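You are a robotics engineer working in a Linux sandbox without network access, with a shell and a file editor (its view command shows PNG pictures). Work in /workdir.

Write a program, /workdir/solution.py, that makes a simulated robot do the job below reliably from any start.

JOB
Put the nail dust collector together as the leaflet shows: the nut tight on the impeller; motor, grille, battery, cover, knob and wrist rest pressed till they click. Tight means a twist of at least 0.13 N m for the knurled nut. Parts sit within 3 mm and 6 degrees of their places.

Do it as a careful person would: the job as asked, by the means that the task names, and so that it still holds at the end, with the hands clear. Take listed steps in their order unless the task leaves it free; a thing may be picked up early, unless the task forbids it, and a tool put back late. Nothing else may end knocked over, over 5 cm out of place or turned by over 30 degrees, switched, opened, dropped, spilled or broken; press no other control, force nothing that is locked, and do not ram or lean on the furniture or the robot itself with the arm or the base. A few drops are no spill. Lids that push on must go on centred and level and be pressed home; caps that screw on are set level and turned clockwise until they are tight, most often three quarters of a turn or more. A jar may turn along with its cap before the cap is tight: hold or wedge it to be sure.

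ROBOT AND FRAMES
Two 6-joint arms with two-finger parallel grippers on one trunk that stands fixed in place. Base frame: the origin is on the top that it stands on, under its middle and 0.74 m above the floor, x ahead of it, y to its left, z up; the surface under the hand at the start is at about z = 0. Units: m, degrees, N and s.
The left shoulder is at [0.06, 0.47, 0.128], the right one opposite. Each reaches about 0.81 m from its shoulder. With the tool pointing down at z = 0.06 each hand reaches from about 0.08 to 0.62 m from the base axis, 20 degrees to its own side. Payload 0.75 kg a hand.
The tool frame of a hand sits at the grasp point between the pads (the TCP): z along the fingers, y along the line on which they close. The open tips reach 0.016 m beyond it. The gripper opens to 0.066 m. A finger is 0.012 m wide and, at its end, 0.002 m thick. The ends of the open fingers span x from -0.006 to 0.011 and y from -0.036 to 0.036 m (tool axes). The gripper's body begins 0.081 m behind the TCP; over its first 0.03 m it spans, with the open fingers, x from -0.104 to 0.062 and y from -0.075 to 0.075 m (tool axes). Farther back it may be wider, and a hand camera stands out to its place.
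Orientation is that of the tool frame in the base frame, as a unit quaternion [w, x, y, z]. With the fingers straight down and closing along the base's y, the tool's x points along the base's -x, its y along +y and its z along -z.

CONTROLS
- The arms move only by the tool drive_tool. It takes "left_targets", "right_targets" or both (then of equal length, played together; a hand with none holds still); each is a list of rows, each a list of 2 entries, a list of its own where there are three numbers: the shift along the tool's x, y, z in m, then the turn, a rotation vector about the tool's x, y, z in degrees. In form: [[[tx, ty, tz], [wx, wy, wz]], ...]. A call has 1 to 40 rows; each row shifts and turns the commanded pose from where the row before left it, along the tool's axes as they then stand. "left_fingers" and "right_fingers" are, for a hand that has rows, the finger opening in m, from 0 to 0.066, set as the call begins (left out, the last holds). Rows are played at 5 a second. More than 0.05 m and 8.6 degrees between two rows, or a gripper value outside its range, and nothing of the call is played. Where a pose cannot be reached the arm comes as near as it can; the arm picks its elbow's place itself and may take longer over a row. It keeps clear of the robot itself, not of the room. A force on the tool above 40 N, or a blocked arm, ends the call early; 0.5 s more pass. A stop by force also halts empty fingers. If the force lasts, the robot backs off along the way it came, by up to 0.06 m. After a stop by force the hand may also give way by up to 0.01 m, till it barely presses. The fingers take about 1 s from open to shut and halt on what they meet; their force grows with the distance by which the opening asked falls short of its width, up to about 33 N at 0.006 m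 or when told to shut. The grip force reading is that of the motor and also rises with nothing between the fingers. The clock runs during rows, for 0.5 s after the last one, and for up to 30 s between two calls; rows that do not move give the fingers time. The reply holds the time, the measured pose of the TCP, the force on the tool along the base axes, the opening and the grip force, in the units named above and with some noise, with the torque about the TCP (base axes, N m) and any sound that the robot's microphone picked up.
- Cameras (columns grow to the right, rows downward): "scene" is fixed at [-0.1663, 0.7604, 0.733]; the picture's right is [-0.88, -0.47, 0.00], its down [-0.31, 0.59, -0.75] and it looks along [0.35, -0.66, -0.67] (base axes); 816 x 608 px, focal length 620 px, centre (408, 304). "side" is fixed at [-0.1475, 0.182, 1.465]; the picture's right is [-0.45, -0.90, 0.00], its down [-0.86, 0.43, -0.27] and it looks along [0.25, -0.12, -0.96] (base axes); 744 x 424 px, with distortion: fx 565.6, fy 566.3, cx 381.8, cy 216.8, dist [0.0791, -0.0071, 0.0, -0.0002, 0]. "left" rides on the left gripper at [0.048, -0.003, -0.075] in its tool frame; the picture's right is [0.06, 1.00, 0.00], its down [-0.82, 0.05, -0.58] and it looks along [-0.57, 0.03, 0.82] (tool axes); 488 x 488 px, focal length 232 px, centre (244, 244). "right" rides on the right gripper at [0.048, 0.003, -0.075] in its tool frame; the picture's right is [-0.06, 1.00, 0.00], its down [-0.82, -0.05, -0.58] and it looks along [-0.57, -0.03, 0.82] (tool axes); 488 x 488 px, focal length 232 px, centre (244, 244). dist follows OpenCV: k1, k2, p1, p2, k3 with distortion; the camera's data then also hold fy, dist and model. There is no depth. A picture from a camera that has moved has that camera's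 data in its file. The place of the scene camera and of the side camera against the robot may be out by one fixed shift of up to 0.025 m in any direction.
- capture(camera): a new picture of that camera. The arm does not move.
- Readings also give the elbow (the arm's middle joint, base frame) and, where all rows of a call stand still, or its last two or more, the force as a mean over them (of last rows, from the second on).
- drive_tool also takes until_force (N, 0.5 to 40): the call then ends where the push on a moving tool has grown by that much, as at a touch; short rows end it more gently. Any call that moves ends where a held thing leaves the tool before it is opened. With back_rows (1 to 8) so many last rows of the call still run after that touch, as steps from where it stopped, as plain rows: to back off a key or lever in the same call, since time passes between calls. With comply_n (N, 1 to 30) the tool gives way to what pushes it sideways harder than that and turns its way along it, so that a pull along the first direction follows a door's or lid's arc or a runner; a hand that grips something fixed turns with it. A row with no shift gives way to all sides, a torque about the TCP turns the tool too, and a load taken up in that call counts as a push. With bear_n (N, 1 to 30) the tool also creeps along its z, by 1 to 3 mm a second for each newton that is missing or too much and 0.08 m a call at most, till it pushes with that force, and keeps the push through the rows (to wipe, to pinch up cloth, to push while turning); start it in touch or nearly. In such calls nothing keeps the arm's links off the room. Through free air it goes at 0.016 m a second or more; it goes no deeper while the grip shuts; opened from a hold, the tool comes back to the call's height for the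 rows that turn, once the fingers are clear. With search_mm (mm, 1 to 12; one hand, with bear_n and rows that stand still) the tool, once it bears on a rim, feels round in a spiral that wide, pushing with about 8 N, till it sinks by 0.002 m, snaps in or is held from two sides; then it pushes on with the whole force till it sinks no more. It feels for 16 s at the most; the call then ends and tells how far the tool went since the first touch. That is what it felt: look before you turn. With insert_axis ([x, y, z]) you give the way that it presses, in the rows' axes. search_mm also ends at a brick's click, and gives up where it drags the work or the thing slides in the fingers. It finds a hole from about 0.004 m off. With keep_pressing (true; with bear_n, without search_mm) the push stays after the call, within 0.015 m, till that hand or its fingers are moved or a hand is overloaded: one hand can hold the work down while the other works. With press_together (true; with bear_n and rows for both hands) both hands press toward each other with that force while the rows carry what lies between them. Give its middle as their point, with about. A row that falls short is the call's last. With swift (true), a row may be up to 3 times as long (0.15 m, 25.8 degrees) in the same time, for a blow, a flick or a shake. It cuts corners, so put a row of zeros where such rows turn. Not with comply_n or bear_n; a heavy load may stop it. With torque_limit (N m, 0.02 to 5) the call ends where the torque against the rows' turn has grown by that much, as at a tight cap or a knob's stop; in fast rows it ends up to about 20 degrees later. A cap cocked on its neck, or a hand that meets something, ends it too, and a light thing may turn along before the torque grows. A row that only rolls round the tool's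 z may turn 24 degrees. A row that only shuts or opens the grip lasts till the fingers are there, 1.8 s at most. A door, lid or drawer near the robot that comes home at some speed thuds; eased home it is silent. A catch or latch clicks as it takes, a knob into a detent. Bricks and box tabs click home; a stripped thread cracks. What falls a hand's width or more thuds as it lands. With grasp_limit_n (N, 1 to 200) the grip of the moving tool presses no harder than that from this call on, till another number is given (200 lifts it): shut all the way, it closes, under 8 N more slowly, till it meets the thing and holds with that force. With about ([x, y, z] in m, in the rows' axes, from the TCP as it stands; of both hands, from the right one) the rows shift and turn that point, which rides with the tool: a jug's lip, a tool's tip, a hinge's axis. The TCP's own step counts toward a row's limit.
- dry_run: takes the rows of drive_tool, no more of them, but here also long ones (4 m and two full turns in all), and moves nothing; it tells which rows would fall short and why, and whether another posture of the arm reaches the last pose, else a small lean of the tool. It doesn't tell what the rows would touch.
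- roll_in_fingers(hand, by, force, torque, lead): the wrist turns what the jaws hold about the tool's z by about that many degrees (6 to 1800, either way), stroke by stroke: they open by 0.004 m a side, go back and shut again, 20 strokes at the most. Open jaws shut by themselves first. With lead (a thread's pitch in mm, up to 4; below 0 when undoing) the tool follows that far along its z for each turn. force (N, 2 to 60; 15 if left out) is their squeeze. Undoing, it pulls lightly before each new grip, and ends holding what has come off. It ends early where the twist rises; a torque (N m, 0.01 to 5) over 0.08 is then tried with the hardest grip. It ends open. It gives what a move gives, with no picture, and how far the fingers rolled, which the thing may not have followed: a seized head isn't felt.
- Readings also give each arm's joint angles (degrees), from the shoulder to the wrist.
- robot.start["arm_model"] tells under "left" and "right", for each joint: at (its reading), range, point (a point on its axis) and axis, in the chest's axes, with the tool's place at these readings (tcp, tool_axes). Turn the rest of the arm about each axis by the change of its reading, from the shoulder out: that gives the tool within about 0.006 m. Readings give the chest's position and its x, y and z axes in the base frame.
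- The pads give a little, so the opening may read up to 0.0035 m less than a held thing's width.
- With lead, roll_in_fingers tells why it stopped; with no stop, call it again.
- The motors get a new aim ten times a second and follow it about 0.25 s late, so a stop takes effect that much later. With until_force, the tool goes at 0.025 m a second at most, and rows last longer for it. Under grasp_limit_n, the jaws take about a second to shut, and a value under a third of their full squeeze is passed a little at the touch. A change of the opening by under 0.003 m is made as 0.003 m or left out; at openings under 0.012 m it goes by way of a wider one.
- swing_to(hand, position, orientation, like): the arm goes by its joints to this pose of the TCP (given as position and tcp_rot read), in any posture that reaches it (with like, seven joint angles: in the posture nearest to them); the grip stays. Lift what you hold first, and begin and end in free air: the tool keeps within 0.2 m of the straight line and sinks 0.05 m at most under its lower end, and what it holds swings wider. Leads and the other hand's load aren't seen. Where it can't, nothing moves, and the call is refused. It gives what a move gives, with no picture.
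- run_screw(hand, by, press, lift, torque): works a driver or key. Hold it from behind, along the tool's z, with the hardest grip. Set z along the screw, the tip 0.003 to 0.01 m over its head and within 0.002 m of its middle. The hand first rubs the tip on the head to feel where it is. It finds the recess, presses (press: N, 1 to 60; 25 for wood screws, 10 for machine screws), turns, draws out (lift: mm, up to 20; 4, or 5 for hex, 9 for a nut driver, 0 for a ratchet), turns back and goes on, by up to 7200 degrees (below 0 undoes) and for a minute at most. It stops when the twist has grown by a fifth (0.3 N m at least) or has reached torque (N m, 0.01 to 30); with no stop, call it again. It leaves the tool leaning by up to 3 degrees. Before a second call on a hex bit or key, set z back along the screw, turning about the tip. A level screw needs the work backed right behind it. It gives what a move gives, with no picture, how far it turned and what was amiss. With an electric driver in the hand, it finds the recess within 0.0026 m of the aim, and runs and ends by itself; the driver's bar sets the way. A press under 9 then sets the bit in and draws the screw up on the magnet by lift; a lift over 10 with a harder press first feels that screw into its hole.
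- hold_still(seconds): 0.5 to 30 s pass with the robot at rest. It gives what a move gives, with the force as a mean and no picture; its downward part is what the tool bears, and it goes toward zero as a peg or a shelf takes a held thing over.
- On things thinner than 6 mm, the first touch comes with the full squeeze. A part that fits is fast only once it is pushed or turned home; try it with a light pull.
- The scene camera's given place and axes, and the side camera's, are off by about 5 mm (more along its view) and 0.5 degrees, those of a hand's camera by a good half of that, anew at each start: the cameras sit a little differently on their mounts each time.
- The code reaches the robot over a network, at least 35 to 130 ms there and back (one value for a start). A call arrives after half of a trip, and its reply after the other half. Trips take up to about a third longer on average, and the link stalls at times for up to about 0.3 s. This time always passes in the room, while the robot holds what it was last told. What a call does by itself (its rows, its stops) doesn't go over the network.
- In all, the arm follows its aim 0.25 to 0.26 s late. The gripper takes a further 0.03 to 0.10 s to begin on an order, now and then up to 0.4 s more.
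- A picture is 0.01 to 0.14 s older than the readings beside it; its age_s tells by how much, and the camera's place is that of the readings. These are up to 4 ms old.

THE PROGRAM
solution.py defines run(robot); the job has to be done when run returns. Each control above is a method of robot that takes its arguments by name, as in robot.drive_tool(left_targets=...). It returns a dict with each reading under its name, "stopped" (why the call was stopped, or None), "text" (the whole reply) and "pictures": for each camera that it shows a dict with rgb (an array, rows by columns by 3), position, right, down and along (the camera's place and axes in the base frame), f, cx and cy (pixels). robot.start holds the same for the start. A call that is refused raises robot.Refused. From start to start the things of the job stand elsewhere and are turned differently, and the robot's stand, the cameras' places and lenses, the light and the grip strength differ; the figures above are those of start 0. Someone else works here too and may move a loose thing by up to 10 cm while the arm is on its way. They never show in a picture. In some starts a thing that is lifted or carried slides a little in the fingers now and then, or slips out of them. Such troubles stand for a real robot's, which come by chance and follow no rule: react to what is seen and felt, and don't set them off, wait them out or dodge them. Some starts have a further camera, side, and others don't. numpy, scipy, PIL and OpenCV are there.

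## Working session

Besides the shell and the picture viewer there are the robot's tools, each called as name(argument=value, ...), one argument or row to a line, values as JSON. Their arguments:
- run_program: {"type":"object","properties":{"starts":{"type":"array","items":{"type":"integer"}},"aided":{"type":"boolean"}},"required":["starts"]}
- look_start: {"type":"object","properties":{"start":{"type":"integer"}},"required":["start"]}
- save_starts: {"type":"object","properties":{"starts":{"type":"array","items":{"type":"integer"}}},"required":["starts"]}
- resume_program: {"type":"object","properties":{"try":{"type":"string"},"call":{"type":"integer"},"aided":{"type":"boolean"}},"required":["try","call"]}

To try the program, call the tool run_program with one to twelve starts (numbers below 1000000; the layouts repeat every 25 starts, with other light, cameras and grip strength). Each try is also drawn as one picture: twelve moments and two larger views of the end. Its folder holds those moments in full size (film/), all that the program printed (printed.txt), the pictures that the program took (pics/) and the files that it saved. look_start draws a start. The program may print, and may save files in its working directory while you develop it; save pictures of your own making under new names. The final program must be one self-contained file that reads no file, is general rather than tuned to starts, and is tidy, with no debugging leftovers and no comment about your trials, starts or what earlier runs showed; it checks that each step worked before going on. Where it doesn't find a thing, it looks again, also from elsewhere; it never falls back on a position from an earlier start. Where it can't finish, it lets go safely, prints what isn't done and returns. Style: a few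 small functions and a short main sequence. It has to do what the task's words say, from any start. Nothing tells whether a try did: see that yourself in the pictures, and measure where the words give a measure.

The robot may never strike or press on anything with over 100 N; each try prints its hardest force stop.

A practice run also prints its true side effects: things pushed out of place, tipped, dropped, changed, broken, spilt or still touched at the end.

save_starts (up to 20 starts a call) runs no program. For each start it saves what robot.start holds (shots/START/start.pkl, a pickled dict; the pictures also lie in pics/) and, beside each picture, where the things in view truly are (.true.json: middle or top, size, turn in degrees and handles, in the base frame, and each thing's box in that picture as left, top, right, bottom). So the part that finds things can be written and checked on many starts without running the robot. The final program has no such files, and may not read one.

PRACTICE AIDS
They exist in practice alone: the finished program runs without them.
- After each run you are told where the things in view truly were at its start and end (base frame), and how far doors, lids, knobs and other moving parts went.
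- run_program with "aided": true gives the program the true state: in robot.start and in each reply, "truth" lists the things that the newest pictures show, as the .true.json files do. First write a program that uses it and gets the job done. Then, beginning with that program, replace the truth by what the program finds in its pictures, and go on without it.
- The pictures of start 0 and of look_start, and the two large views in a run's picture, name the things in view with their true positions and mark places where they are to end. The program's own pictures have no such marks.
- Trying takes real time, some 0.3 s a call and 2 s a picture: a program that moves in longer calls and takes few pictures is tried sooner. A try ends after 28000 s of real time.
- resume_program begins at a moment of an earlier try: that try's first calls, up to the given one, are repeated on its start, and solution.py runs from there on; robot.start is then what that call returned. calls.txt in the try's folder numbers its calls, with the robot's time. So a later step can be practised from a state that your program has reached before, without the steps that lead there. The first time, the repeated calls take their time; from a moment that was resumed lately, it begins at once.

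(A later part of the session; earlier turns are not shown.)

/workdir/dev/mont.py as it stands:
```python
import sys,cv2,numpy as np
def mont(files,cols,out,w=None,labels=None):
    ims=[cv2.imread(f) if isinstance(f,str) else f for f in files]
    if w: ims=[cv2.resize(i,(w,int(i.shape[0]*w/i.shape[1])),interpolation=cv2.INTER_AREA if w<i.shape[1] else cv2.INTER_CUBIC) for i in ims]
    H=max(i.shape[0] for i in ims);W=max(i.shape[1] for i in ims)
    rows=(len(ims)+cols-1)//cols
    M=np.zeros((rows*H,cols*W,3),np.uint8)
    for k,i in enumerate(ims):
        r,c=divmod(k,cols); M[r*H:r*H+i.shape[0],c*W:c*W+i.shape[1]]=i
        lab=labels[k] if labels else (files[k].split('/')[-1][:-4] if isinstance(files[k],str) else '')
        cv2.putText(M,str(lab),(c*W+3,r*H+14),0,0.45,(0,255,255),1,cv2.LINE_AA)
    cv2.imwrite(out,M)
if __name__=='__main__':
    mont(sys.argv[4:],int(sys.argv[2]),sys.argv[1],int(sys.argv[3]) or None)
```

```bash
cd /workdir; cat src/i_fit.py
```

```text
# ---------------------------------------------------------------- fitting

ORDER = "motor impeller nut filter grille battery cover knob rest".split()
LOOSE = "impeller", "filter"
STROKE, SNUG, TIGHT = 45, 0.1, 0.2


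def way_from(bench, arm, seat):
    return gap(bench.housing.place @ seat, arm.tool @ arm.grip)[:3]


def watch(bench, arm, seat):
    """Looks at the load and the housing; gives the load's way from this pose in the housing."""
    view = arm.look()
    watch_load(arm, view)
    watch_housing(bench, view, seat)
    return way_from(bench, arm, seat)


def tap(bench, arm, mouth, spot):
    """Lowers the load onto its guide, so far off the mouth; gives where it stops."""
    for _ in range(2):
        watch(bench, arm, mouth)
        if not arm.settle(at(*spot) @ bench.housing.place @ mouth, 0.5, arm.grip, 5):
            break
    arm.dip(way_from(bench, arm, mouth)[2] - spot[2] + 7)
    return watch(bench, arm, mouth)


def gauge(bench, arm, mouth):
    """Sets the load down beside the middle of its guide, and gives how far the camera misjudges its place."""
    ray = (arm.tool @ arm.mount - arm.tool @ arm.grip)[:3, 3]
    error = tap(bench, arm, mouth, 4 * arm.tool[:3, 1])[2] * ray / ray[2]
    say("gauge", error.round(1))  #dev
    arm.dip(-7)
    return error


def is_down(bench, arm, seat):
    return arm.load.sits(arm.tool @ arm.grip, bench.housing.place @ seat)


def slides_in(bench, arm, seat):
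    """Lowers a load that seems to have entered its guide, and shoves it off the rim if it hangs there."""
    if arm.load.name == "nut":
        return True
    arm.straight(at(z=-2 - way_from(bench, arm, seat)[2]) @ arm.tool, 6, learn=0)
    say("in", way_from(bench, arm, seat).round(1))  #dev
    if not is_down(bench, arm, seat):
        aside = way_from(bench, arm, seat) * (1, 1, 0)
        arm.push(-aside * min(3, 5 / norm(aside)))
        arm.dip(min(7, watch(bench, arm, seat)[2] + 2))
        say("SHOVE", way_from(bench, arm, seat).round(1), is_down(bench, arm, seat))  #dev
    return is_down(bench, arm, seat)


def enter(bench, arm, seat):
    """Tries the load on its guide at one spot after another, and then feels round for it; tells whether it went in."""
    thing, spots = arm.load, np.random.default_rng(0).normal(0, (0.8, 0.8, 0), (400, 3))
    mouth, within = seat @ at(z=thing.entry), max(-2, 5.5 - thing.entry)
    watch(bench, arm, mouth)
    arm.settle(bench.housing.place @ mouth, 1.5, arm.grip, 11)
    error = gauge(bench, arm, mouth) if thing.name == "nut" else np.zeros(3)
    for _ in range(4 if thing.clicks else 7):
        spot = spots[np.exp(-2 * norm(spots[:, None] - spots, axis=2) ** 2).sum(1).argmax()]
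        way = tap(bench, arm, mouth, spot + error) - error
        note("tap", name=arm.load.name, way=way, spot=spot, force=arm.force)  #dev
        say("tap", way.round(1))  #dev
        if way[2] < within and slides_in(bench, arm, seat):
            return True
        spots = spots[norm((spots - way)[:, :2], axis=1) > 0.6]
        arm.dip(min(-7, way_from(bench, arm, mouth)[2] - 6))
    arm.settle(at(*error) @ bench.housing.place @ mouth, 0.5, arm.grip, 5)
    arm.feel_round(6)
    press(bench, arm, thing)
    say("search")  #dev
    clicked = thing.clicks and not bench.click_due(thing)
    return clicked or watch(bench, arm, mouth)[2] - error[2] < -2 and slides_in(bench, arm, seat)


def press(bench, arm, thing):
    """Pushes harder and harder till the snap is heard."""
    for force in (18, 27, 35):
        if bench.click_due(thing):
            arm.push((np.clip(arm.force[2], 0, 8) - force) * Z)
            say("p", force)  #dev


def goes_home(bench, arm, seat):
    """Presses the load; if it does not click, it has to be down in its guide at least."""
    press(bench, arm, arm.load)
    if not (arm.load.clicks and bench.click_due(arm.load)):
        return True
    watch(bench, arm, seat)
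    say("UNCLICKED", way_from(bench, arm, seat).round(1), is_down(bench, arm, seat))  #dev
    return is_down(bench, arm, seat)


def tighten(arm, idle):
    """Turns on in small steps; tells whether the twist, beyond the joint's idle reading, has come up to TIGHT."""
    arm.fingers(0)
    twists = [0] * 4
    while len(twists) < 28 and np.mean(twists[-4:]) < TIGHT:
        arm.play([arm.rolled(arm.aim, 1.5 * len(twists) - 4 - STROKE)], rest=0)
        twists.append(arm.torque - idle)
    say("tighten", np.round(twists[4:], 2), round(idle, 2), round(arm.opening, 1))  #dev
    return np.mean(twists[-4:]) >= TIGHT or np.mean(twists[-8:]) > 0.8 * TIGHT


def screw(bench, arm, nut):
    """Runs the nut down and tightens it where the strokes stall.

    The strokes are short and the fingers close across the arm, where it gives easily: so they do not prise the motor out.
    """
    height, home, idle = (bench.housing.place @ nut.seat)[2, 3] + nut.grip + TIPS, arm.aim, []
    down = np.linalg.solve(arm.levers(at()), np.r_[-Z, 0, 0, 0])
    for stroke in range(48):
        squeeze = 7 if 0 < stroke < 20 else 18
        push = np.outer(np.sin(np.linspace(0, np.pi, 13)), arm.lead(-squeeze / 4 * Z))
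        aims = np.linspace(arm.aim, arm.rolled(home, STROKE), 13) + push
        free = arm.play(aims[1:], rest=0, opening=0, squeeze=squeeze, torque_limit=SNUG)
        idle += [arm.torque] if free else []
        say("%.0f" % (arm.tool[2, 3] - height), *["STALL"] * (not free), *["POP"] * bench.click_due(nut))  #dev
        if bench.click_due(nut):
            arm.fingers(0)
            press(bench, arm, nut)
        arm.play([arm.aim, arm.aim, arm.rolled(home, -STROKE)], rest=0, opening=nut.width + PLAY)
        home = home + down * np.clip(0.4 * (arm.tool[2, 3] - height), -2, 2)
        arm.fingers(0, 4)
        if arm.opening < nut.width - 3:
            raise Failure("the fingers find no hold on it")
        if (stroke > 28 and stroke % 2 or not free) and tighten(arm, np.median(idle or SNUG)):
            bench.tight = True
            return
    raise GiveUp("it does not come tight")


def insert(bench, plan):
    arm, thing, seat = plan.arm, plan.thing, inv(level(bench.housing.place)) @ plan.goal
    checkpoint(bench, "over " + thing.name, goal=plan.goal, side=arm.side)  #dev
    try:
        if not (enter(bench, arm, seat) and goes_home(bench, arm, seat)):
            bench.lost = True
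            raise Failure("it does not go in")
        arm.load = None
    finally:
        if arm.load is None:  # if it has slipped out here, its seat is the first place to look
            bench.fitted[thing.name], thing.place = seat, plan.goal
    if thing.name == "nut":
        screw(bench, arm, thing)
        press(bench, arm, thing)
    let_go(arm)
    rise(arm)


def revisit(bench, thing):
    """Looks from over its seat whether the thing lies there; gives the hand that looked and its hold on the thing."""
    search(bench, thing)
    seat = bench.fitted[thing.name]
    plan = Planner(bench, thing).seat(level(bench.housing.place) @ seat)
    if plan.arm is None:
        raise GiveUp("no hand can get at it")
    carry(bench, plan._replace(goal=level(bench.housing.place) @ seat), OPEN)
    view = plan.arm.look()
    watch_housing(bench, view, seat)
    goal = bench.housing.place @ seat
    place, match = fit(view, thing.shape, goal, spread((1.5, 1.5, 2.5), 1.5), others=bench.obstacles(thing.name))
    way = gap(goal, place)
    note("after", name=thing.name, seat=seat, way=way, match=match, place=place)  #dev
    say("seen", way[:3].round(1), round(norm(way[3:]) / DEG), round(match, 2))  #dev
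    if match < SEEN or not thing.sits(place, goal) or thing.name in LOOSE and way[2] > 1.2:
        del bench.fitted[thing.name]
        thing.place = place if match > SEEN else None
        raise Failure("it does not sit in its place")
    return plan.arm, goal @ inv(plan.grip)


def secure(bench, thing):
    """Sees to it that a thing which has been put in its seat lies flat there, is tight or has clicked."""
    if thing.name in LOOSE:
        revisit(bench, thing)
    if thing.name == "nut" and not bench.tight:
        arm, hold = revisit(bench, thing)
        arm.fingers(thing.width + PLAY)
        arm.settle(hold, 0.6, over=20)
        arm.dip(20)
        screw(bench, arm, thing)
        let_go(arm)
        rise(arm)
    for force in (8, 25, 25):
        if bench.click_due(thing):
            arm, hold = revisit(bench, thing)
            arm.fingers(12)
            arm.settle(hold, 1.0, over=38)
            arm.feel_round(force)
            press(bench, arm, thing)
            say("poke", gap(hold, arm.tool)[:3].round(1))  #dev
            rise(arm)
    if bench.click_due(thing):
        raise GiveUp("it does not click")
    say(*[arm.heard for arm in bench.arms])  #dev
    for arm in bench.arms:
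        arm.heard = ""


def back_off(bench, way_out):
    """Brings the hands out into the open and a load back onto the table."""
    for arm in bench.arms:
        if arm.load is None and arm.squeeze > 5:
            let_go(arm)
        rise(arm)
        if arm.load:
            carry(bench, way_out)
            set_down(way_out)


def install(bench, thing):
    """Takes the thing to its seat leg by leg, and begins anew when a step fails."""
    way_out, trouble, bench.searches = None, False, 0
    for _ in range(10):
        try:
            if trouble:
                back_off(bench, way_out)
                trouble = False
            if thing.name in bench.fitted:
                return secure(bench, thing)
            checkpoint(bench, thing.name)  #dev
            plan = approach(bench, thing)
            say("\n" + plan.thing.name, plan.arm.side[0], round(plan.cost, 1), "" if plan.last else "via", round(plan.arm.reply["time"]))  #dev
            way_out = plan._replace(goal=thing.place) if plan.last else plan
            pick(bench, plan)
            carry(bench, plan)
            if plan.last:
                insert(bench, plan)
            else:
                watch_load(plan.arm, plan.arm.look())
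                set_down(plan)
        except Failure as failure:
            print(f"Trouble with the {thing.name}: {failure}.")
            trouble = True
    raise GiveUp("all tries failed")


def run(robot):
    bench, left = Bench(robot), list(ORDER)
    try:
        bench.get_bearings()
        note("cal", o=[a.offset for a in bench.arms], m=[a.mount for a in bench.arms], H=bench.housing.place)  #dev
        while left:
            install(bench, bench.things[left[0]])
            left.pop(0)
    except (Failure, GiveUp, robot.Refused) as failure:
        print(f"Not done: {', '.join(left)} ({failure}).")
    for arm in bench.arms:
        with suppress(Failure, robot.Refused):
            arm.fingers(arm.opening + PLAY)
            rise(arm)
            bench.park(arm)
```

```bash
cd /workdir; ls runs | tail -30; ls runs/029_start32 runs/029_start32/pics | head -80; cat runs/029_start32/printed.txt; cat dev/off.py; cat dev/t90.py; cat dev/sh.py; cat dev/mk.sh
```

```text
026_start22
026_start23
026_start24
026_start6
026_start7
026_start8
027_start26
027_start27
027_start28
027_start29
027_start34
027_start35
027_start38
027_start44
028_start30
028_start31
028_start33
028_start36
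028_start37
028_start39
028_start40
028_start41
029_start32
029_start42
029_start43
029_start45
029_start46
029_start47
029_start48
029_start49
runs/029_start32:
calls.txt
film
film.png
log.pkl
marks.pkl
marks.txt
pics
printed.txt
solution.py

runs/029_start32/pics:
000_left.json
000_left.png
000_right.json
000_right.png
000_scene.json
000_scene.png
000_side.json
000_side.png
004_left.json
004_left.png
006_left.json
006_left.png
009_left.json
009_left.png
011_left.json
011_left.png
014_left.json
014_left.png
016_left.json
016_left.png
020_right.json
020_right.png
022_right.json
022_right.png
025_right.json
025_right.png
027_right.json
027_right.png
030_right.json
030_right.png
032_right.json
032_right.png
037_left.json
037_left.png
040_left.json
040_left.png
042_left.json
042_left.png
045_left.json
045_left.png
047_left.json
047_left.png
051_right.json
051_right.png
054_right.json
054_right.png
057_right.json
057_right.png
060_right.json
060_right.png
062_right.json
062_right.png
065_right.json
065_right.png
069_left.json
069_left.png
071_left.json
071_left.png
074_left.json
074_left.png
076_left.json
076_left.png
078_left.json
078_left.png
081_left.json
081_left.png
084_right.json
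084_right.png

SEARCH; 
SEARCH; Trouble with the motor: no hand can get at it.

SEARCH; Not done: motor (it is nowhere within reach).

grille l 1.7  589; 
DROP grille 181 [349. 138. 152.]; Trouble with the grille: it slipped out of the fingers.

SEARCH; 
grille l 1.6  684; 
DROP grille 222 [348. 92. 130.]; Trouble with the grille: it slipped out of the fingers.

SEARCH; 
grille l 1.6  780; tap [3.2 0.2 -7.9]; in [3.7 -1.8 -0.3]; SHOVE [-0.9 0.8 -1.5] True; p 18; p 27; p 35; UNCLICKED [0.2 -0.3 -8. ] True; seen [1.8 -0.3 1. ] 2 0.42; Trouble with the grille: it does not sit in its place.

grille l 3.3 via 887; 
grille l 1.6  919; tap [-0.5 1.3 -2.9]; in [-0.3 0.7 1.9]; SHOVE [-0.5 0.2 -0.2] True; p 18; p 27; thudsnap ; 
rest r 0.1  971; 
DROP rest 358 [376. -96. 111.]; Trouble with the rest: it slipped out of the fingers.

SEARCH; Trouble with the rest: no hand can get at it.

SEARCH; 
rest r 4.8 via 1136; Trouble with the rest: it has been moved.

rest r 8.1  1150; Trouble with the rest: it has been moved.

rest r 3.4 via 1170; Trouble with the rest: it has been moved.

rest r 6.0  1212; 
DROP rest 454 [375. -97. 100.]; Trouble with the rest: it slipped out of the fingers.
seen [0.7 0. 0.6] 0 0.18; Trouble with the rest: it does not sit in its place.

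SEARCH; 
rest r 0.2 via 1357; 
rest r 0.1  1383; tap [0.2 0.6 -0.2]; tap [1. -1.9 -2. ]; in [0.6 -2.5 1.1]; p 18; p 27;  snap; 
calls 551 time 1448 cpu 568 MB 368
import sys,pickle,time,glob,os;sys.path.insert(0,'/workdir/dev')
exec(''.join(open(f).read() for f in sorted(glob.glob('/workdir/src/[a-y]_*.py'))))
np.set_printoptions(precision=2,suppress=True,linewidth=170)
from mont import mont
class Stub:
    Refused=Exception
class Lazy(View):
    def __init__(s,arm,p):
        s.arm,s.q,s.opening,s.pic=arm,arm.q.copy(),arm.opening,p;s.rgb=p['rgb'];s.focal,s.centre=p['f'],np.array([p['cx'],p['cy']])-.5
    @property
    @lru_cache(40)
    def free(s):return s.mask()
def readlog(name):
    f=open(f'/workdir/runs/{name}/log.pkl','rb');L=[]
    while True:
        try:x=pickle.load(f)
        except Exception:break
        if isinstance(x,list):return x
        L.append(x)
    return L
def loadrun(name):
    L=readlog(name);r=Stub();r.start=L[0][2]
    arms={s:Arm(r,s) for s in('left','right')};views=[]
    if 'pictures' in r.start and r.start['left_width']>.06:
        for a in arms.values():a.mount=fit_mount(View(a,r.start['pictures'][a.side]))[0]
    n=0
    for k,(name,kw,rep) in enumerate(L[1:],1):
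        if name!='note':n+=1
        if name=='capture':
            a=arms[kw['camera']];p=rep['pictures'][a.side];v=Lazy(a,p);v.call=n;v.tag=L[k+1][1].get('tag') if k+1<len(L) else None;v.truth=rep.get('truth');views.append(v)
        elif rep and 'left_position' in rep:
            for a in arms.values():a.read(rep)
    return L,arms,views
def truth(n):
    out={}
    import json
    for f in glob.glob(f'/workdir/shots/{n%25}/pics/*.true.json'):
        for t in json.load(open(f))['things']:out[t['name'].split()[-1].replace('pack','battery')]=(np.array(t['centre'])*1e3,t['yaw'])
    return out
def bgr(v):return np.uint8(v.rgb[...,::-1]).copy()
def draw(v,items,z=2,crop=None,others=()):
    im=cv2.resize(bgr(v),None,fx=z,fy=z,interpolation=cv2.INTER_CUBIC);U=[]
    for shape,T in items:
        S=v.visible(shape,T,others)
        if not len(S):continue
        u=v.project(apply(inv(v.camera)@T,S[:,:3]));U.append(u)
        for p in u:cv2.circle(im,tuple(np.round(((p+.5)*z-.5)*8).astype(int)),9,(0,0,255),-1,cv2.LINE_AA,3)
    if crop and U:
        u=np.vstack(U);h=int(max(crop,(u.max(0)-u.min(0)).max()/2+8));h=min(h,244);m=np.clip(((u.min(0)+u.max(0))/2).astype(int),h,488-h);im=im[(m[1]-h)*z:(m[1]+h)*z,(m[0]-h)*z:(m[0]+h)*z]
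    return im
def load007(n):
    L,arms,V=loadrun(f'007_start{n}');o,H=pickle.load(open('/workdir/dev/cal007.pkl','rb'))[n]
    for s,a in arms.items():a.offset=o[s]
    return arms,V,H
N007=(0,1,3,4,7,14,17,20,21,23)
def ba(build,p0,free,items,rounds=(4,3,2,2),show=True):
    """items: [view,frame,body,slack,others]; frame is the prior mean"""
    p=dict(p0);xs=[np.zeros(6) if len(it)<6 else it[5] for it in items];nf=len(free)
    for reach in rounds:
        sh=build(**p);A=np.eye(nf)*.05;b=np.zeros(nf);blocks=[];ms=[]
        for it,x in zip(items,xs):
            v,F,B,slack,oth=it[:5];place=F@twist(x)@B;eye=apply(inv(place),v.camera[:3,3]);S=sh.outline(eye)
            vis=v.visible(sh,place,oth);idx=np.array([np.flatnonzero((S==r).all(1))[0] for r in vis],int)
            if len(idx)<12:blocks.append(None);continue
            C=inv(v.camera)@F;e,n,w=v.edges(moved(C@twist(x)@B,S[idx]),reach,2.)
            f=lambda S,x:((v.project(apply(C@twist(x)@B,S[idx,:3]))-e)*n).sum(1)
            r=f(S,x);cols=[]
            for k in free:
                for h in(1e-4,-1e-4):
                    S2=build(**{**p,k:p[k]+h}).outline(eye)
                    if len(S2)==len(S):break
                cols.append((f(S2,x)-r)/h)
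            Jp=np.array(cols).T;Jx=np.array([(f(S,x+np.eye(6)[i]*1e-5)-r)/1e-5 for i in range(6)]).T
            W=w/((.3+.15*reach**1.3)**2+(2*r)**2);Hxx=Jx.T*W@Jx+np.diag(slack**-2.);Hpx=Jp.T*W@Jx;gx=Jx.T*W@r+x/slack**2;Hi=inv(Hxx)
            A+=Jp.T*W@Jp-Hpx@Hi@Hpx.T;b+=Jp.T*W@r-Hpx@Hi@gx;blocks.append((Hi,Hpx,gx));ms.append(np.mean(np.sqrt(w)*np.exp(-(r/.9)**2)))
        d=-np.linalg.solve(A,b)*1.3;p.update({k:p[k]+x for k,x in zip(free,d)})
        xs=[x if bl is None else x-1.3*bl[0]@(bl[2]+bl[1].T@d/1.3) for x,bl in zip(xs,blocks)]
    if show:print(len(items),' '.join(f'{k}={p[k]:.2f}({s:.2f})' for k,s in zip(free,np.sqrt(np.diag(inv(A))))),'match',np.percentile(ms,[10,50,90]))
    return p,[it[1]@twist(x)@it[2] for it,x in zip(items,xs)]
def replay(name):
    """views with notes attached, calibrated arms"""
    L,arms,V=loadrun(name);c=[l[1] for l in L if l[0]=='note' and l[1]['tag'] in('cal','resume')]
    base=0
    if c and c[0]['tag']=='cal':
        for a,o,m in zip(arms.values(),c[0]['o'],c[0]['m']):a.offset=o;a.mount=m
    elif c:
        base=c[0]['mark']['call']
        for a,d in zip(arms.values(),c[0]['mark']['arms']):a.offset=d['offset'];a.mount=d['mount'];a.hue=d['hue']
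    it=iter(V);v=None;nm=''
    for n,kw,rep in L[1:]:
        if n=='capture':v=next(it);v.notes={};v.call+=base;v.name=nm
        elif n=='note' and v is not None:
            v.notes[kw['tag']]=kw;nm=v.name=kw.get('name',nm)
    return L,arms,V
KIT={t.name:t for t in kit()}
def show(v,z=1,crop=None):
    it=[];n=v.notes;lab=f'{v.call} {v.name}'
    if 'measure' in n:it.append((KIT[v.name].shape,n['measure']['place']));lab+=f" m{n['measure']['match']:.2f}"
    if 'load' in n:it.append((KIT[v.name].shape,v.tool@n['load']['grip']));lab+=f" l{n['load']['match']:.2f}"
    im=draw(v,it,z,crop if 'housing' not in n else None)
    if 'housing' in n:
        S=v.visible(KIT['housing'].shape,n['housing']['place'],it);lab+=f" h{n['housing']['match']:.2f}"
        for p in v.project(apply(inv(v.camera)@n['housing']['place'],S[:,:3])):cv2.circle(im,tuple(np.round(((p+.5)*z-.5)*8).astype(int)),9,(255,0,255),-1,cv2.LINE_AA,3)
    return im,lab+' '+' '.join(k for k in n if k not in('measure','load','housing'))
def sheet(V,cols=4,w=400,out='/workdir/dev/m.png',z=2,crop=None):
    r=[show(v,z,crop) for v in V];mont([x[0] for x in r],cols,out,w,[x[1] for x in r])
def note(*a,**k):pass
def say(*a):print(*a)
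exec(open('/workdir/dev/off.py').read())
# RUN lo hi fitted... : take stock from these views
run=sys.argv[1];lo,hi=int(sys.argv[2]),int(sys.argv[3])
L,arms,V=replay(run);r=Stub();r.start=L[0][2];b=Bench(r);b.arms=list(arms.values())
M=[m for m in pickle.load(open(f'/workdir/runs/{run}/marks.pkl','rb'))[1] if m['call']<=hi][-1]
for a,d in zip(b.arms,M['arms']):a.hue=d['hue']
b.housing.place=M['places']['housing'];b.fitted=M['fitted'];vs=[v for v in V if lo<=v.call<=hi]
for nm in BY_SIZE:
    if nm in b.fitted:continue
    t=b.things[nm];f=locate(vs,t,((500,0),(250,400)) if nm=='leaflet' else TABLE,b.obstacles());t.place=f.place if f.sure>.04 else None
    print(nm,f'{f.match:.2f}/{f.sure:.2f}',None if f.place is None else (f.place[:3,3].round(),f.place[2,2].round(1)))
exec(open('/workdir/dev/off.py').read())
L,arms,V=replay(sys.argv[1]);lo,hi=int(sys.argv[2]),int(sys.argv[3]);V=[v for v in V if lo<=v.call<=hi]
cols=int(sys.argv[4]) if len(sys.argv)>4 else 4
sheet(V,cols,1500//cols,crop=int(sys.argv[5]) if len(sys.argv)>5 else None);print(len(V))
#!/bin/bash
# usage: mk.sh file... : builds solution.py from src + extra + hook
cd /workdir; cat "$@" dev/hook.py > solution.py; python -c "import ast;ast.parse(open('solution.py').read())"; wc -l solution.py
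```

```bash
cd /workdir; cat dev/x_drop.py; cat dev/hook.py; cat runs/029_start32/marks.txt | head; python dev/t90.py 029_start32 0 66; python dev/sh.py 029_start32 18 66 4
```

```text
# dev: lets parts fall on their way, to practise the recovery
DROP = dict(rng=None, names=[], armed=False, late=0)
_carry, _drive = carry, Arm.drive
def carry(bench, plan, opening=None):
    bench.make_way(plan.arm)
    load = plan.arm.load
    go = bool(load and plan.last and load.name in DROP['names'])
    if go: DROP['names'].remove(load.name)
    DROP['armed'] = go and DROP['rng'].random() < 0.75
    late = go and not DROP['armed']
    try: _carry(bench, plan, opening)
    finally: DROP['armed'] = False
    DROP['late'] = int(DROP['rng'].integers(1, 4)) if late else 0
def drive(self, rows, opening=None, squeeze=200, pushing=False, **options):
    if DROP['late'] and self.load and len(rows) > 5:
        DROP['late'] -= 1
        DROP['armed'] = not DROP['late']
    if DROP['armed'] and self.load and len(rows) > 5:
        DROP['armed'] = False
        k = int(DROP['rng'].integers(max(1, len(rows) // 3 - 2), len(rows) - 3))
        _drive(self, rows[:k])
        _drive(self, rows[k:k + 3], self.opening + 12)
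        say('\nDROP', self.load.name, COUNT[0], apply(self.tool, TIPS * Z).round())
        self.aim = self.q.copy()
        self.lose()
    return _drive(self, rows, opening, squeeze, pushing, **options)
Arm.drive = drive
def run(robot):
    bench = Bench(robot)
    DROP['rng'] = rng = np.random.default_rng(int(robot.start['pictures']['left']['rgb'].sum()))
    DROP['names'] = ['motor', 'grille', 'grille', 'rest', 'rest']
    bench.get_bearings()
    note("cal", o=[a.offset for a in bench.arms], m=[a.mount for a in bench.arms], H=bench.housing.place)
    for name in 'motor', 'grille', 'rest':
        try:
            install(bench, bench.things[name])
        except (Failure, GiveUp, robot.Refused) as failure:
            print(f"Not done: {name} ({failure}).")
            bench.lost = False
            for arm in bench.arms:
                arm.heard = ""
                with suppress(Failure, robot.Refused):
                    let_go(arm); rise(arm); bench.park(arm)
    for arm in bench.arms:
        bench.park(arm)


# ======== development wrapper (not part of the final program)
import pickle, os, time as _time, traceback, ctypes, resource
np.set_printoptions(precision=2, suppress=True, linewidth=170)
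cv2.setNumThreads(1)
    for _n in ('openblas_set_num_threads', 'scipy_openblas_set_num_threads64_', 'scipy_openblas_set_num_threads'):
        with suppress(Exception): getattr(ctypes.CDLL(_l), _n)(1)
class Enough(BaseException): pass
OUT, COUNT, LAST, MARKS = [None], [0], [None], []
def log(*x): pickle.dump(x, OUT[0]); OUT[0].flush()
class Logged:
    def __init__(s, robot):
        s._r = robot; s.start = LAST[0] = robot.start; s.Refused = robot.Refused; log('start', {}, robot.start)
    def __getattr__(s, name):
        def call(**kw):
            if COUNT[0] > 1100 or LAST[0]['time'] > 2600: raise Enough()
            r = getattr(s._r, name)(**kw); log(name, kw, r); COUNT[0] += 1
            if 'time' in r: LAST[0] = r
            return r
        return call
def note(tag, **kw): log('note', dict(tag=tag, **kw), None)
_run = run
def run(robot):
    t = _time.process_time(); OUT[0] = open('log.pkl', 'wb')
    try: _run(Logged(robot))
    except (Exception, Enough): print(*[l[:110] for l in traceback.format_exc().split('\n') if 'File' in l][1:], traceback.format_exc().split('\n')[-2], sep='\n')
    finally: print('\ncalls', COUNT[0], 'time', round(LAST[0]['time']), 'cpu', round(_time.process_time() - t), 'MB', resource.getrusage(0).ru_maxrss // 1000)
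def checkpoint(b, tag, **kw):
    arms = [{**{k: getattr(a, k) for k in ('mount', 'offset', 'bias', 'aim', 'q', 'hue', 'grip', 'opening', 'force', 'heard')}, 'load': a.load and a.load.name} for a in b.arms]
    MARKS.append(pickle.loads(pickle.dumps(dict(tag=tag, call=COUNT[0], time=LAST[0]['time'], arms=arms, places={k: t.place for k, t in b.things.items()}, fitted=b.fitted, kw=kw))))
    pickle.dump((None, MARKS), open('marks.pkl', 'wb')); open('marks.txt', 'a').write(f"{COUNT[0]} {tag}\n")
def say(*a): print(*[str(x).replace('  ', ' ').replace('[ ', '[') for x in a], end='; ')
48 motor
124 motor
167 grille
181 grille
222 grille
261 over grille
296 grille
316 grille
328 over grille
344 rest
leaflet 0.98/0.46 (array([ 528., -162.,   -0.]), np.float64(1.0))
filter 0.89/0.46 (array([133., 103.,  -2.]), np.float64(1.0))
impeller 0.85/0.61 (array([439.,  90.,   1.]), np.float64(1.0))
grille 0.75/0.40 (array([297., 327.,   1.]), np.float64(1.0))
rest 0.78/0.49 (array([ 308., -336.,   -5.]), np.float64(1.0))
battery 0.45/0.11 (array([ 307., -513.,   -2.]), np.float64(1.0))
nut 0.81/0.60 (array([ 438., -436.,   -0.]), np.float64(1.0))
cover 0.98/0.44 (array([  56., -260.,   -0.]), np.float64(1.0))
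knob 0.86/0.53 (array([ 132., -326.,   -1.]), np.float64(1.0))
motor 0.24/0.02 (array([-100.,   38.,    0.]), np.float64(1.0))
23
```

View /workdir/dev/m.png

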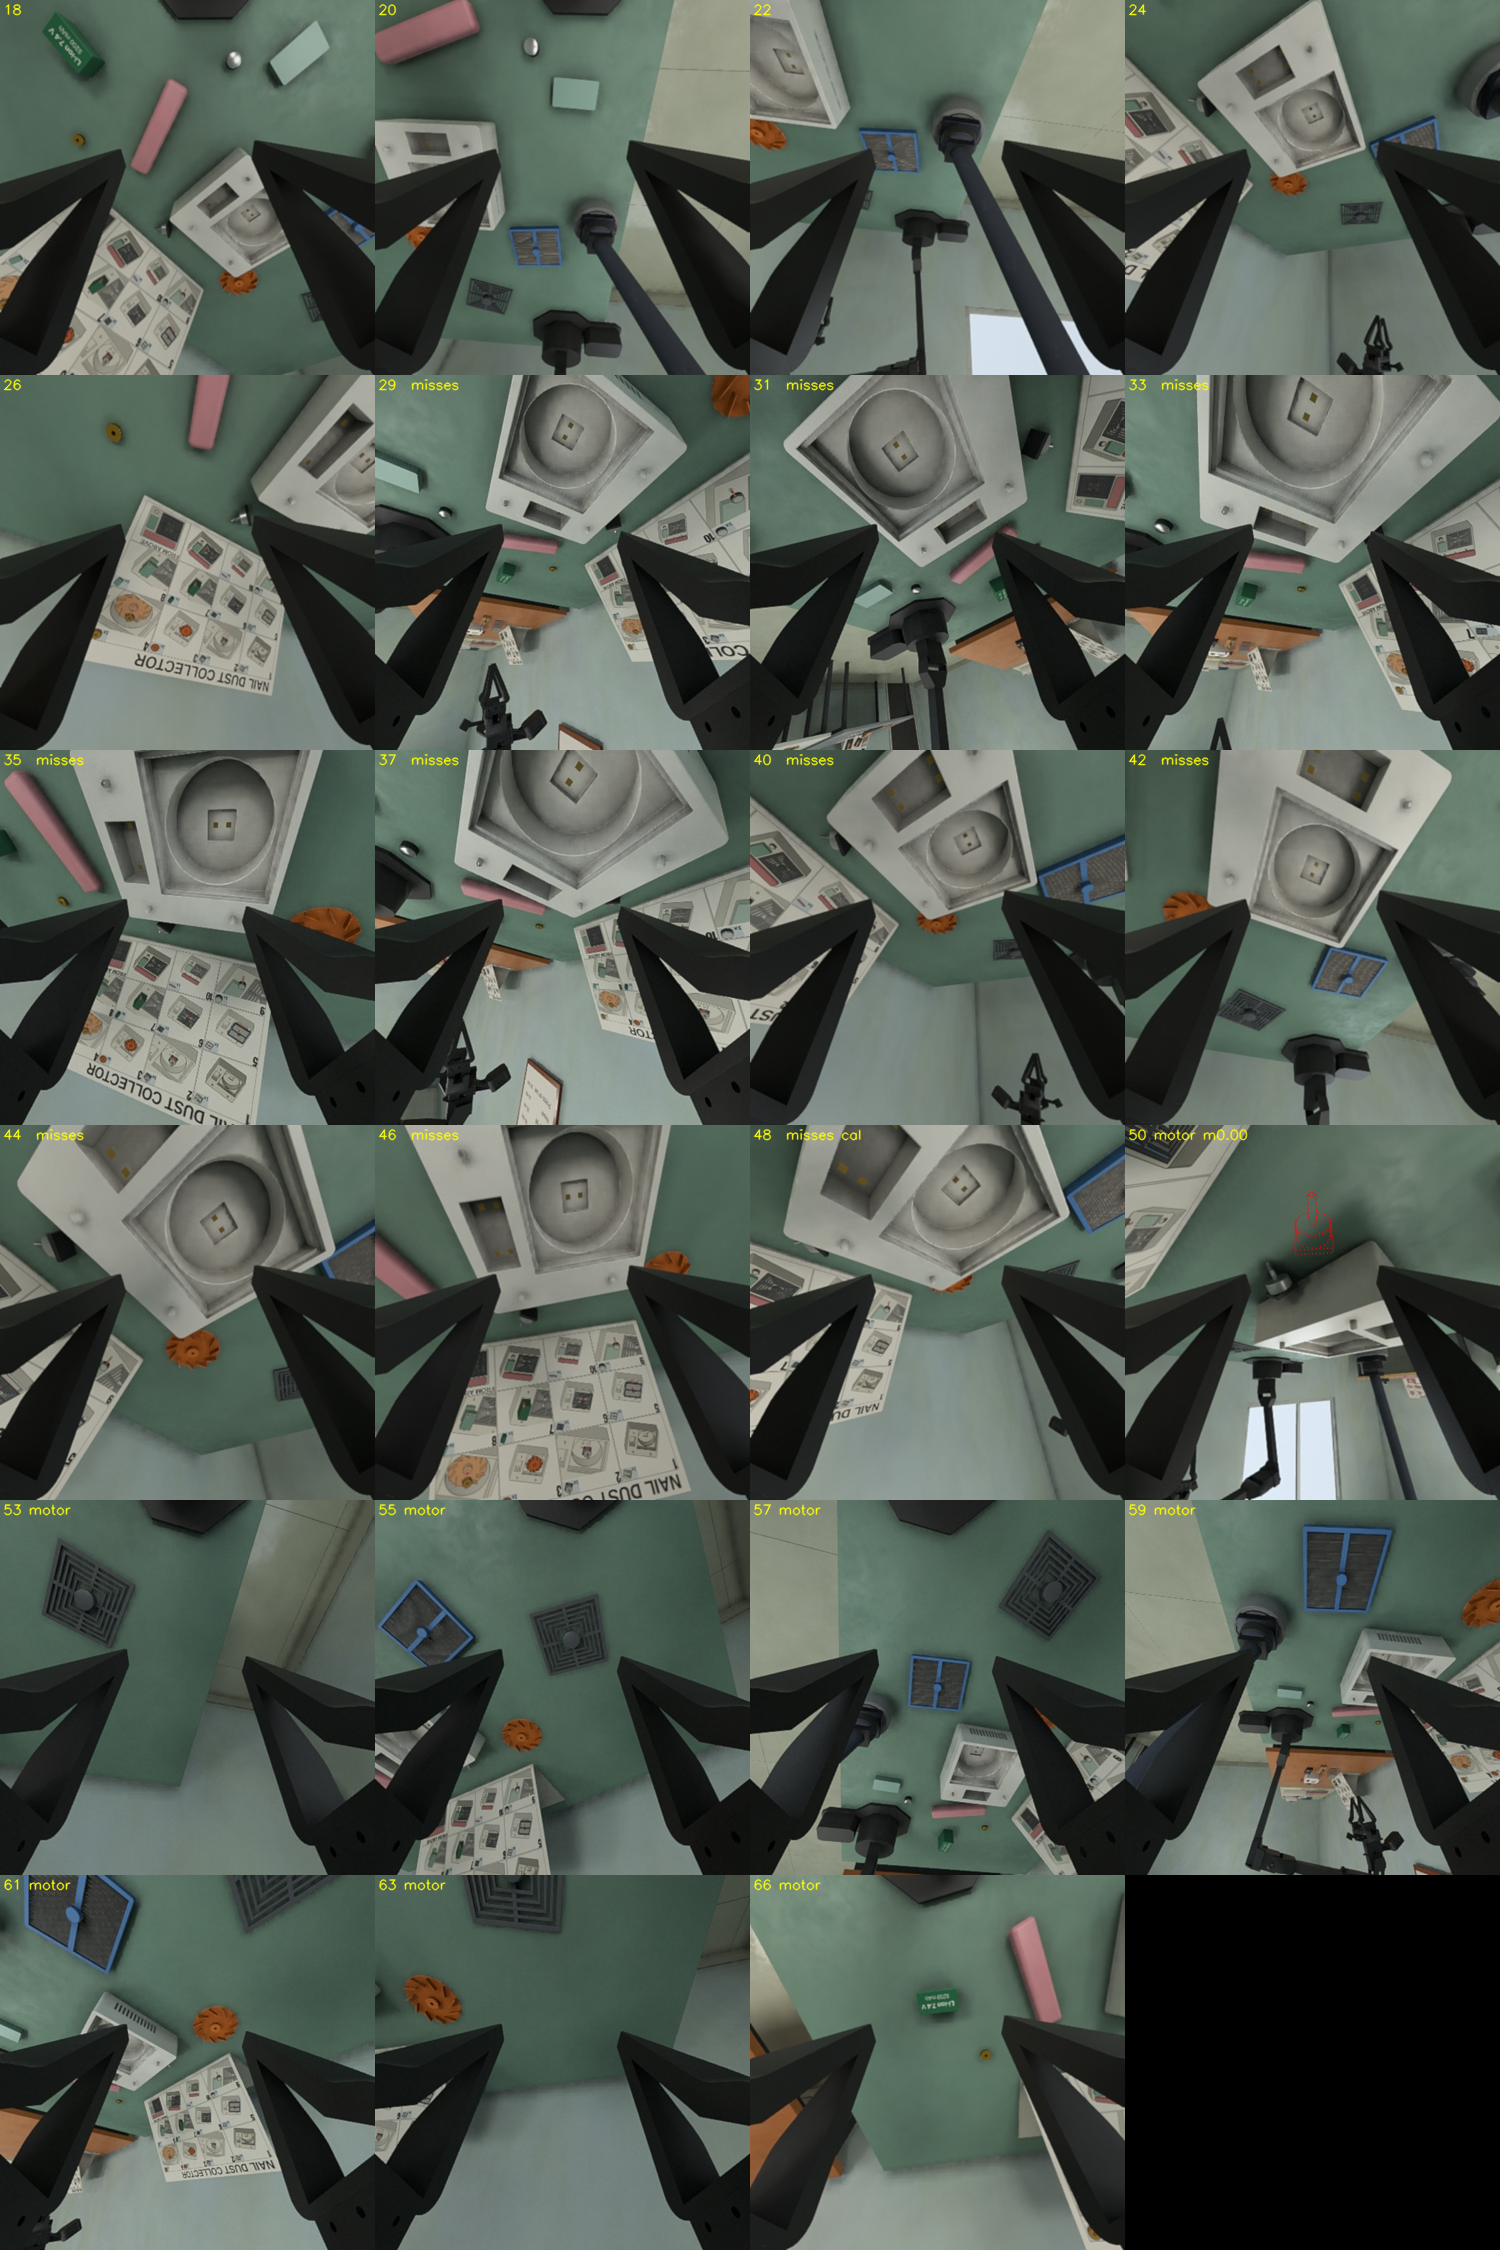

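```bash
cd /workdir; python dev/t90.py 029_start32 51 86 | tail -3;  python dev/t90.py 029_start32 88 123 | tail -2; cat dev/t85.py; cat dev/t89.py; cat dev/t34.py; python dev/t34.py 029_start32 48 130 motor housing leaflet| head -20; python dev/sh.py 029_start32 66 165 6
```

```text
cover 0.98/0.46 (array([  57., -260.,   -1.]), np.float64(1.0))
knob 0.81/0.51 (array([ 132., -325.,   -0.]), np.float64(1.0))
motor 0.38/0.05 (array([ 525., -348.,   22.]), np.float64(-0.5))
knob 0.74/0.43 (array([ 132., -325.,   -1.]), np.float64(1.0))
motor 0.39/0.06 (array([ 525., -350.,   22.]), np.float64(-0.5))
exec(open('/workdir/dev/t9.py').read().split("if __name__")[0])
rng=np.random.default_rng(int(sys.argv[1]))
O='motor impeller nut filter grille battery cover knob rest'.split()
def plan(b,t):
    s=''
    for k in range(5):
        try:p=next_leg(b,t);fin=p.last
        except GiveUp:return s+'NONE'
        s+=desc(p,t.place)
        if fin:break
        s+='>';p.thing.place=level(p.goal) if p.goal[2,2]>.5 else p.goal
    return s
if sys.argv[1]=='0':
    b=mkbench(10)
    for n in O[:-1]:b.fitted[n]=b.things[n].seat
    t=b.things['rest'];t.place=at(509,-152,0,-91);print(plan(b,t))
for i in range(int(sys.argv[2])):
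    n=rng.integers(25);b=mkbench(n);k=rng.integers(9);t=b.things[O[k]]
    for m in O[:k]:b.fitted[m]=b.things[m].seat
    while True:
        P=at(*(b.housing.place[:2,3]+rng.uniform(-200,200,2)),0,rng.uniform(0,360))@t.lies[0].poses[0]
        g=b.room(apply(P,t.shape.edges[:,:3]),t.name).min()
        if g>0 and b.room(P[None,:3,3]+5*Z,t.name).min()>5:break
    t.place=P;t0=time.time();s=plan(b,t)
    print(n,t.name,(P[:2,3]-b.housing.place[:2,3]).round(),round(heading(P[:,0])),'gap %.0f'%g,s,'%.0fs'%(time.time()-t0),flush=True)
exec(open('/workdir/dev/t9.py').read().split("if __name__")[0])
rng=np.random.default_rng(int(sys.argv[1]))
O='motor impeller nut filter grille battery cover knob rest'.split()
def plan(b,t):
    s=''
    for k in range(6):
        try:p=next_leg(b,t)
        except GiveUp:return s+'NONE'
        s+=desc(p,p.thing.place)
        if p.last:break
        s+='>';p.thing.place=level(p.goal) if p.goal[2,2]>.5 else p.goal
    return s
for i in range(int(sys.argv[2])):
    n=rng.integers(25);b=mkbench(n);k=rng.choice([0,0,0,2,5,6,7]);t=b.things[O[k]];o=b.things[O[rng.integers(k+1,9)]]
    for m in O[:k]:b.fitted[m]=b.things[m].seat
    while True:
        P=at(*(o.place[:2,3]+rng.uniform(-100,100,2)),0,rng.uniform(0,360))@t.lies[0].poses[0]
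        g=b.room(apply(P,t.shape.edges[:,:3]),t.name).min()
        if 0<g<4 and b.room(P[None,:3,3]+5*Z,t.name).min()>5:break
    t.place=P;t0=time.time();s=plan(b,t)
    print(n,t.name,'by',o.name,P[:2,3].round(),round(heading(P[:,0])),'gap %.0f'%g,s,'%.0fs'%(time.time()-t0),flush=True)
exec(open('/workdir/dev/off.py').read())
L,arms,V=replay(sys.argv[1]);lo,hi=int(sys.argv[2]),int(sys.argv[3]);k=0;last=None
for n,kw,r in L[1:]:
    if n=='note':continue
    k+=1
    if lo<=k<=hi:
        T=r.get('truth');T=T['things'] if isinstance(T,dict) else T
        if T:
            s=' | '.join(f"{t['name'].split()[-1]} {np.round(np.array(t['centre'])*1e3,1).tolist()} {t['yaw']}" for t in T if t['name'].split()[-1] in sys.argv[4:])
            if s!=last or r.get('heard'):print(k,n[:4],s,r.get('heard') or '')
            last=s
48 capt motor [467.0, -178.0, 15.0] -38.0 | housing [310.0, -100.0, 41.0] -90.0 | leaflet [627.0, -163.0, 133.0] -93.0 
49 driv motor [441.0, -104.0, 12.0] 112.0 | leaflet [627.0, -163.0, 133.0] -93.0 | housing [310.0, -100.0, 41.0] -90.0 
50 capt motor [438.0, -90.0, 12.0] 85.0 | leaflet [627.0, -163.0, 133.0] -93.0 | housing [310.0, -100.0, 41.0] -90.0 
51 driv motor [432.0, -91.0, 15.0] 83.0 | housing [310.0, -100.0, 41.0] -90.0 
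65 driv motor [432.0, -91.0, 15.0] 83.0 
67 driv motor [432.0, -91.0, 15.0] 83.0 | housing [310.0, -100.0, 41.0] -90.0 | leaflet [627.0, -163.0, 133.0] -93.0 
69 driv motor [432.0, -91.0, 15.0] 83.0 | housing [310.0, -100.0, 41.0] -90.0 
73 driv motor [432.0, -91.0, 15.0] 83.0 | housing [310.0, -100.0, 41.0] -90.0 | leaflet [627.0, -163.0, 133.0] -93.0 
77 driv motor [432.0, -91.0, 15.0] 83.0 | housing [310.0, -100.0, 41.0] -90.0 
78 driv motor [432.0, -91.0, 15.0] 83.0 | housing [310.0, -100.0, 41.0] -90.0 | leaflet [627.0, -163.0, 133.0] -93.0 
82 driv motor [432.0, -91.0, 15.0] 83.0 | housing [310.0, -100.0, 41.0] -90.0 
83 driv motor [432.0, -91.0, 15.0] 83.0 | housing [310.0, -100.0, 41.0] -90.0 | leaflet [627.0, -163.0, 133.0] -93.0 
89 driv motor [432.0, -91.0, 15.0] 83.0 | housing [310.0, -100.0, 41.0] -90.0 
103 driv motor [432.0, -91.0, 15.0] 83.0 
105 driv motor [432.0, -91.0, 15.0] 83.0 | housing [310.0, -100.0, 41.0] -90.0 
111 driv motor [432.0, -91.0, 15.0] 83.0 | housing [310.0, -100.0, 41.0] -90.0 | leaflet [627.0, -163.0, 133.0] -93.0 
115 driv motor [432.0, -91.0, 15.0] 83.0 | housing [310.0, -100.0, 41.0] -90.0 
116 driv motor [432.0, -91.0, 15.0] 83.0 | housing [310.0, -100.0, 41.0] -90.0 | leaflet [627.0, -163.0, 133.0] -93.0 
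120 driv motor [432.0, -91.0, 15.0] 83.0 | housing [310.0, -100.0, 41.0] -90.0 
121 driv motor [432.0, -91.0, 15.0] 83.0 | housing [310.0, -100.0, 41.0] -90.0 | leaflet [627.0, -163.0, 133.0] -93.0 
45
```

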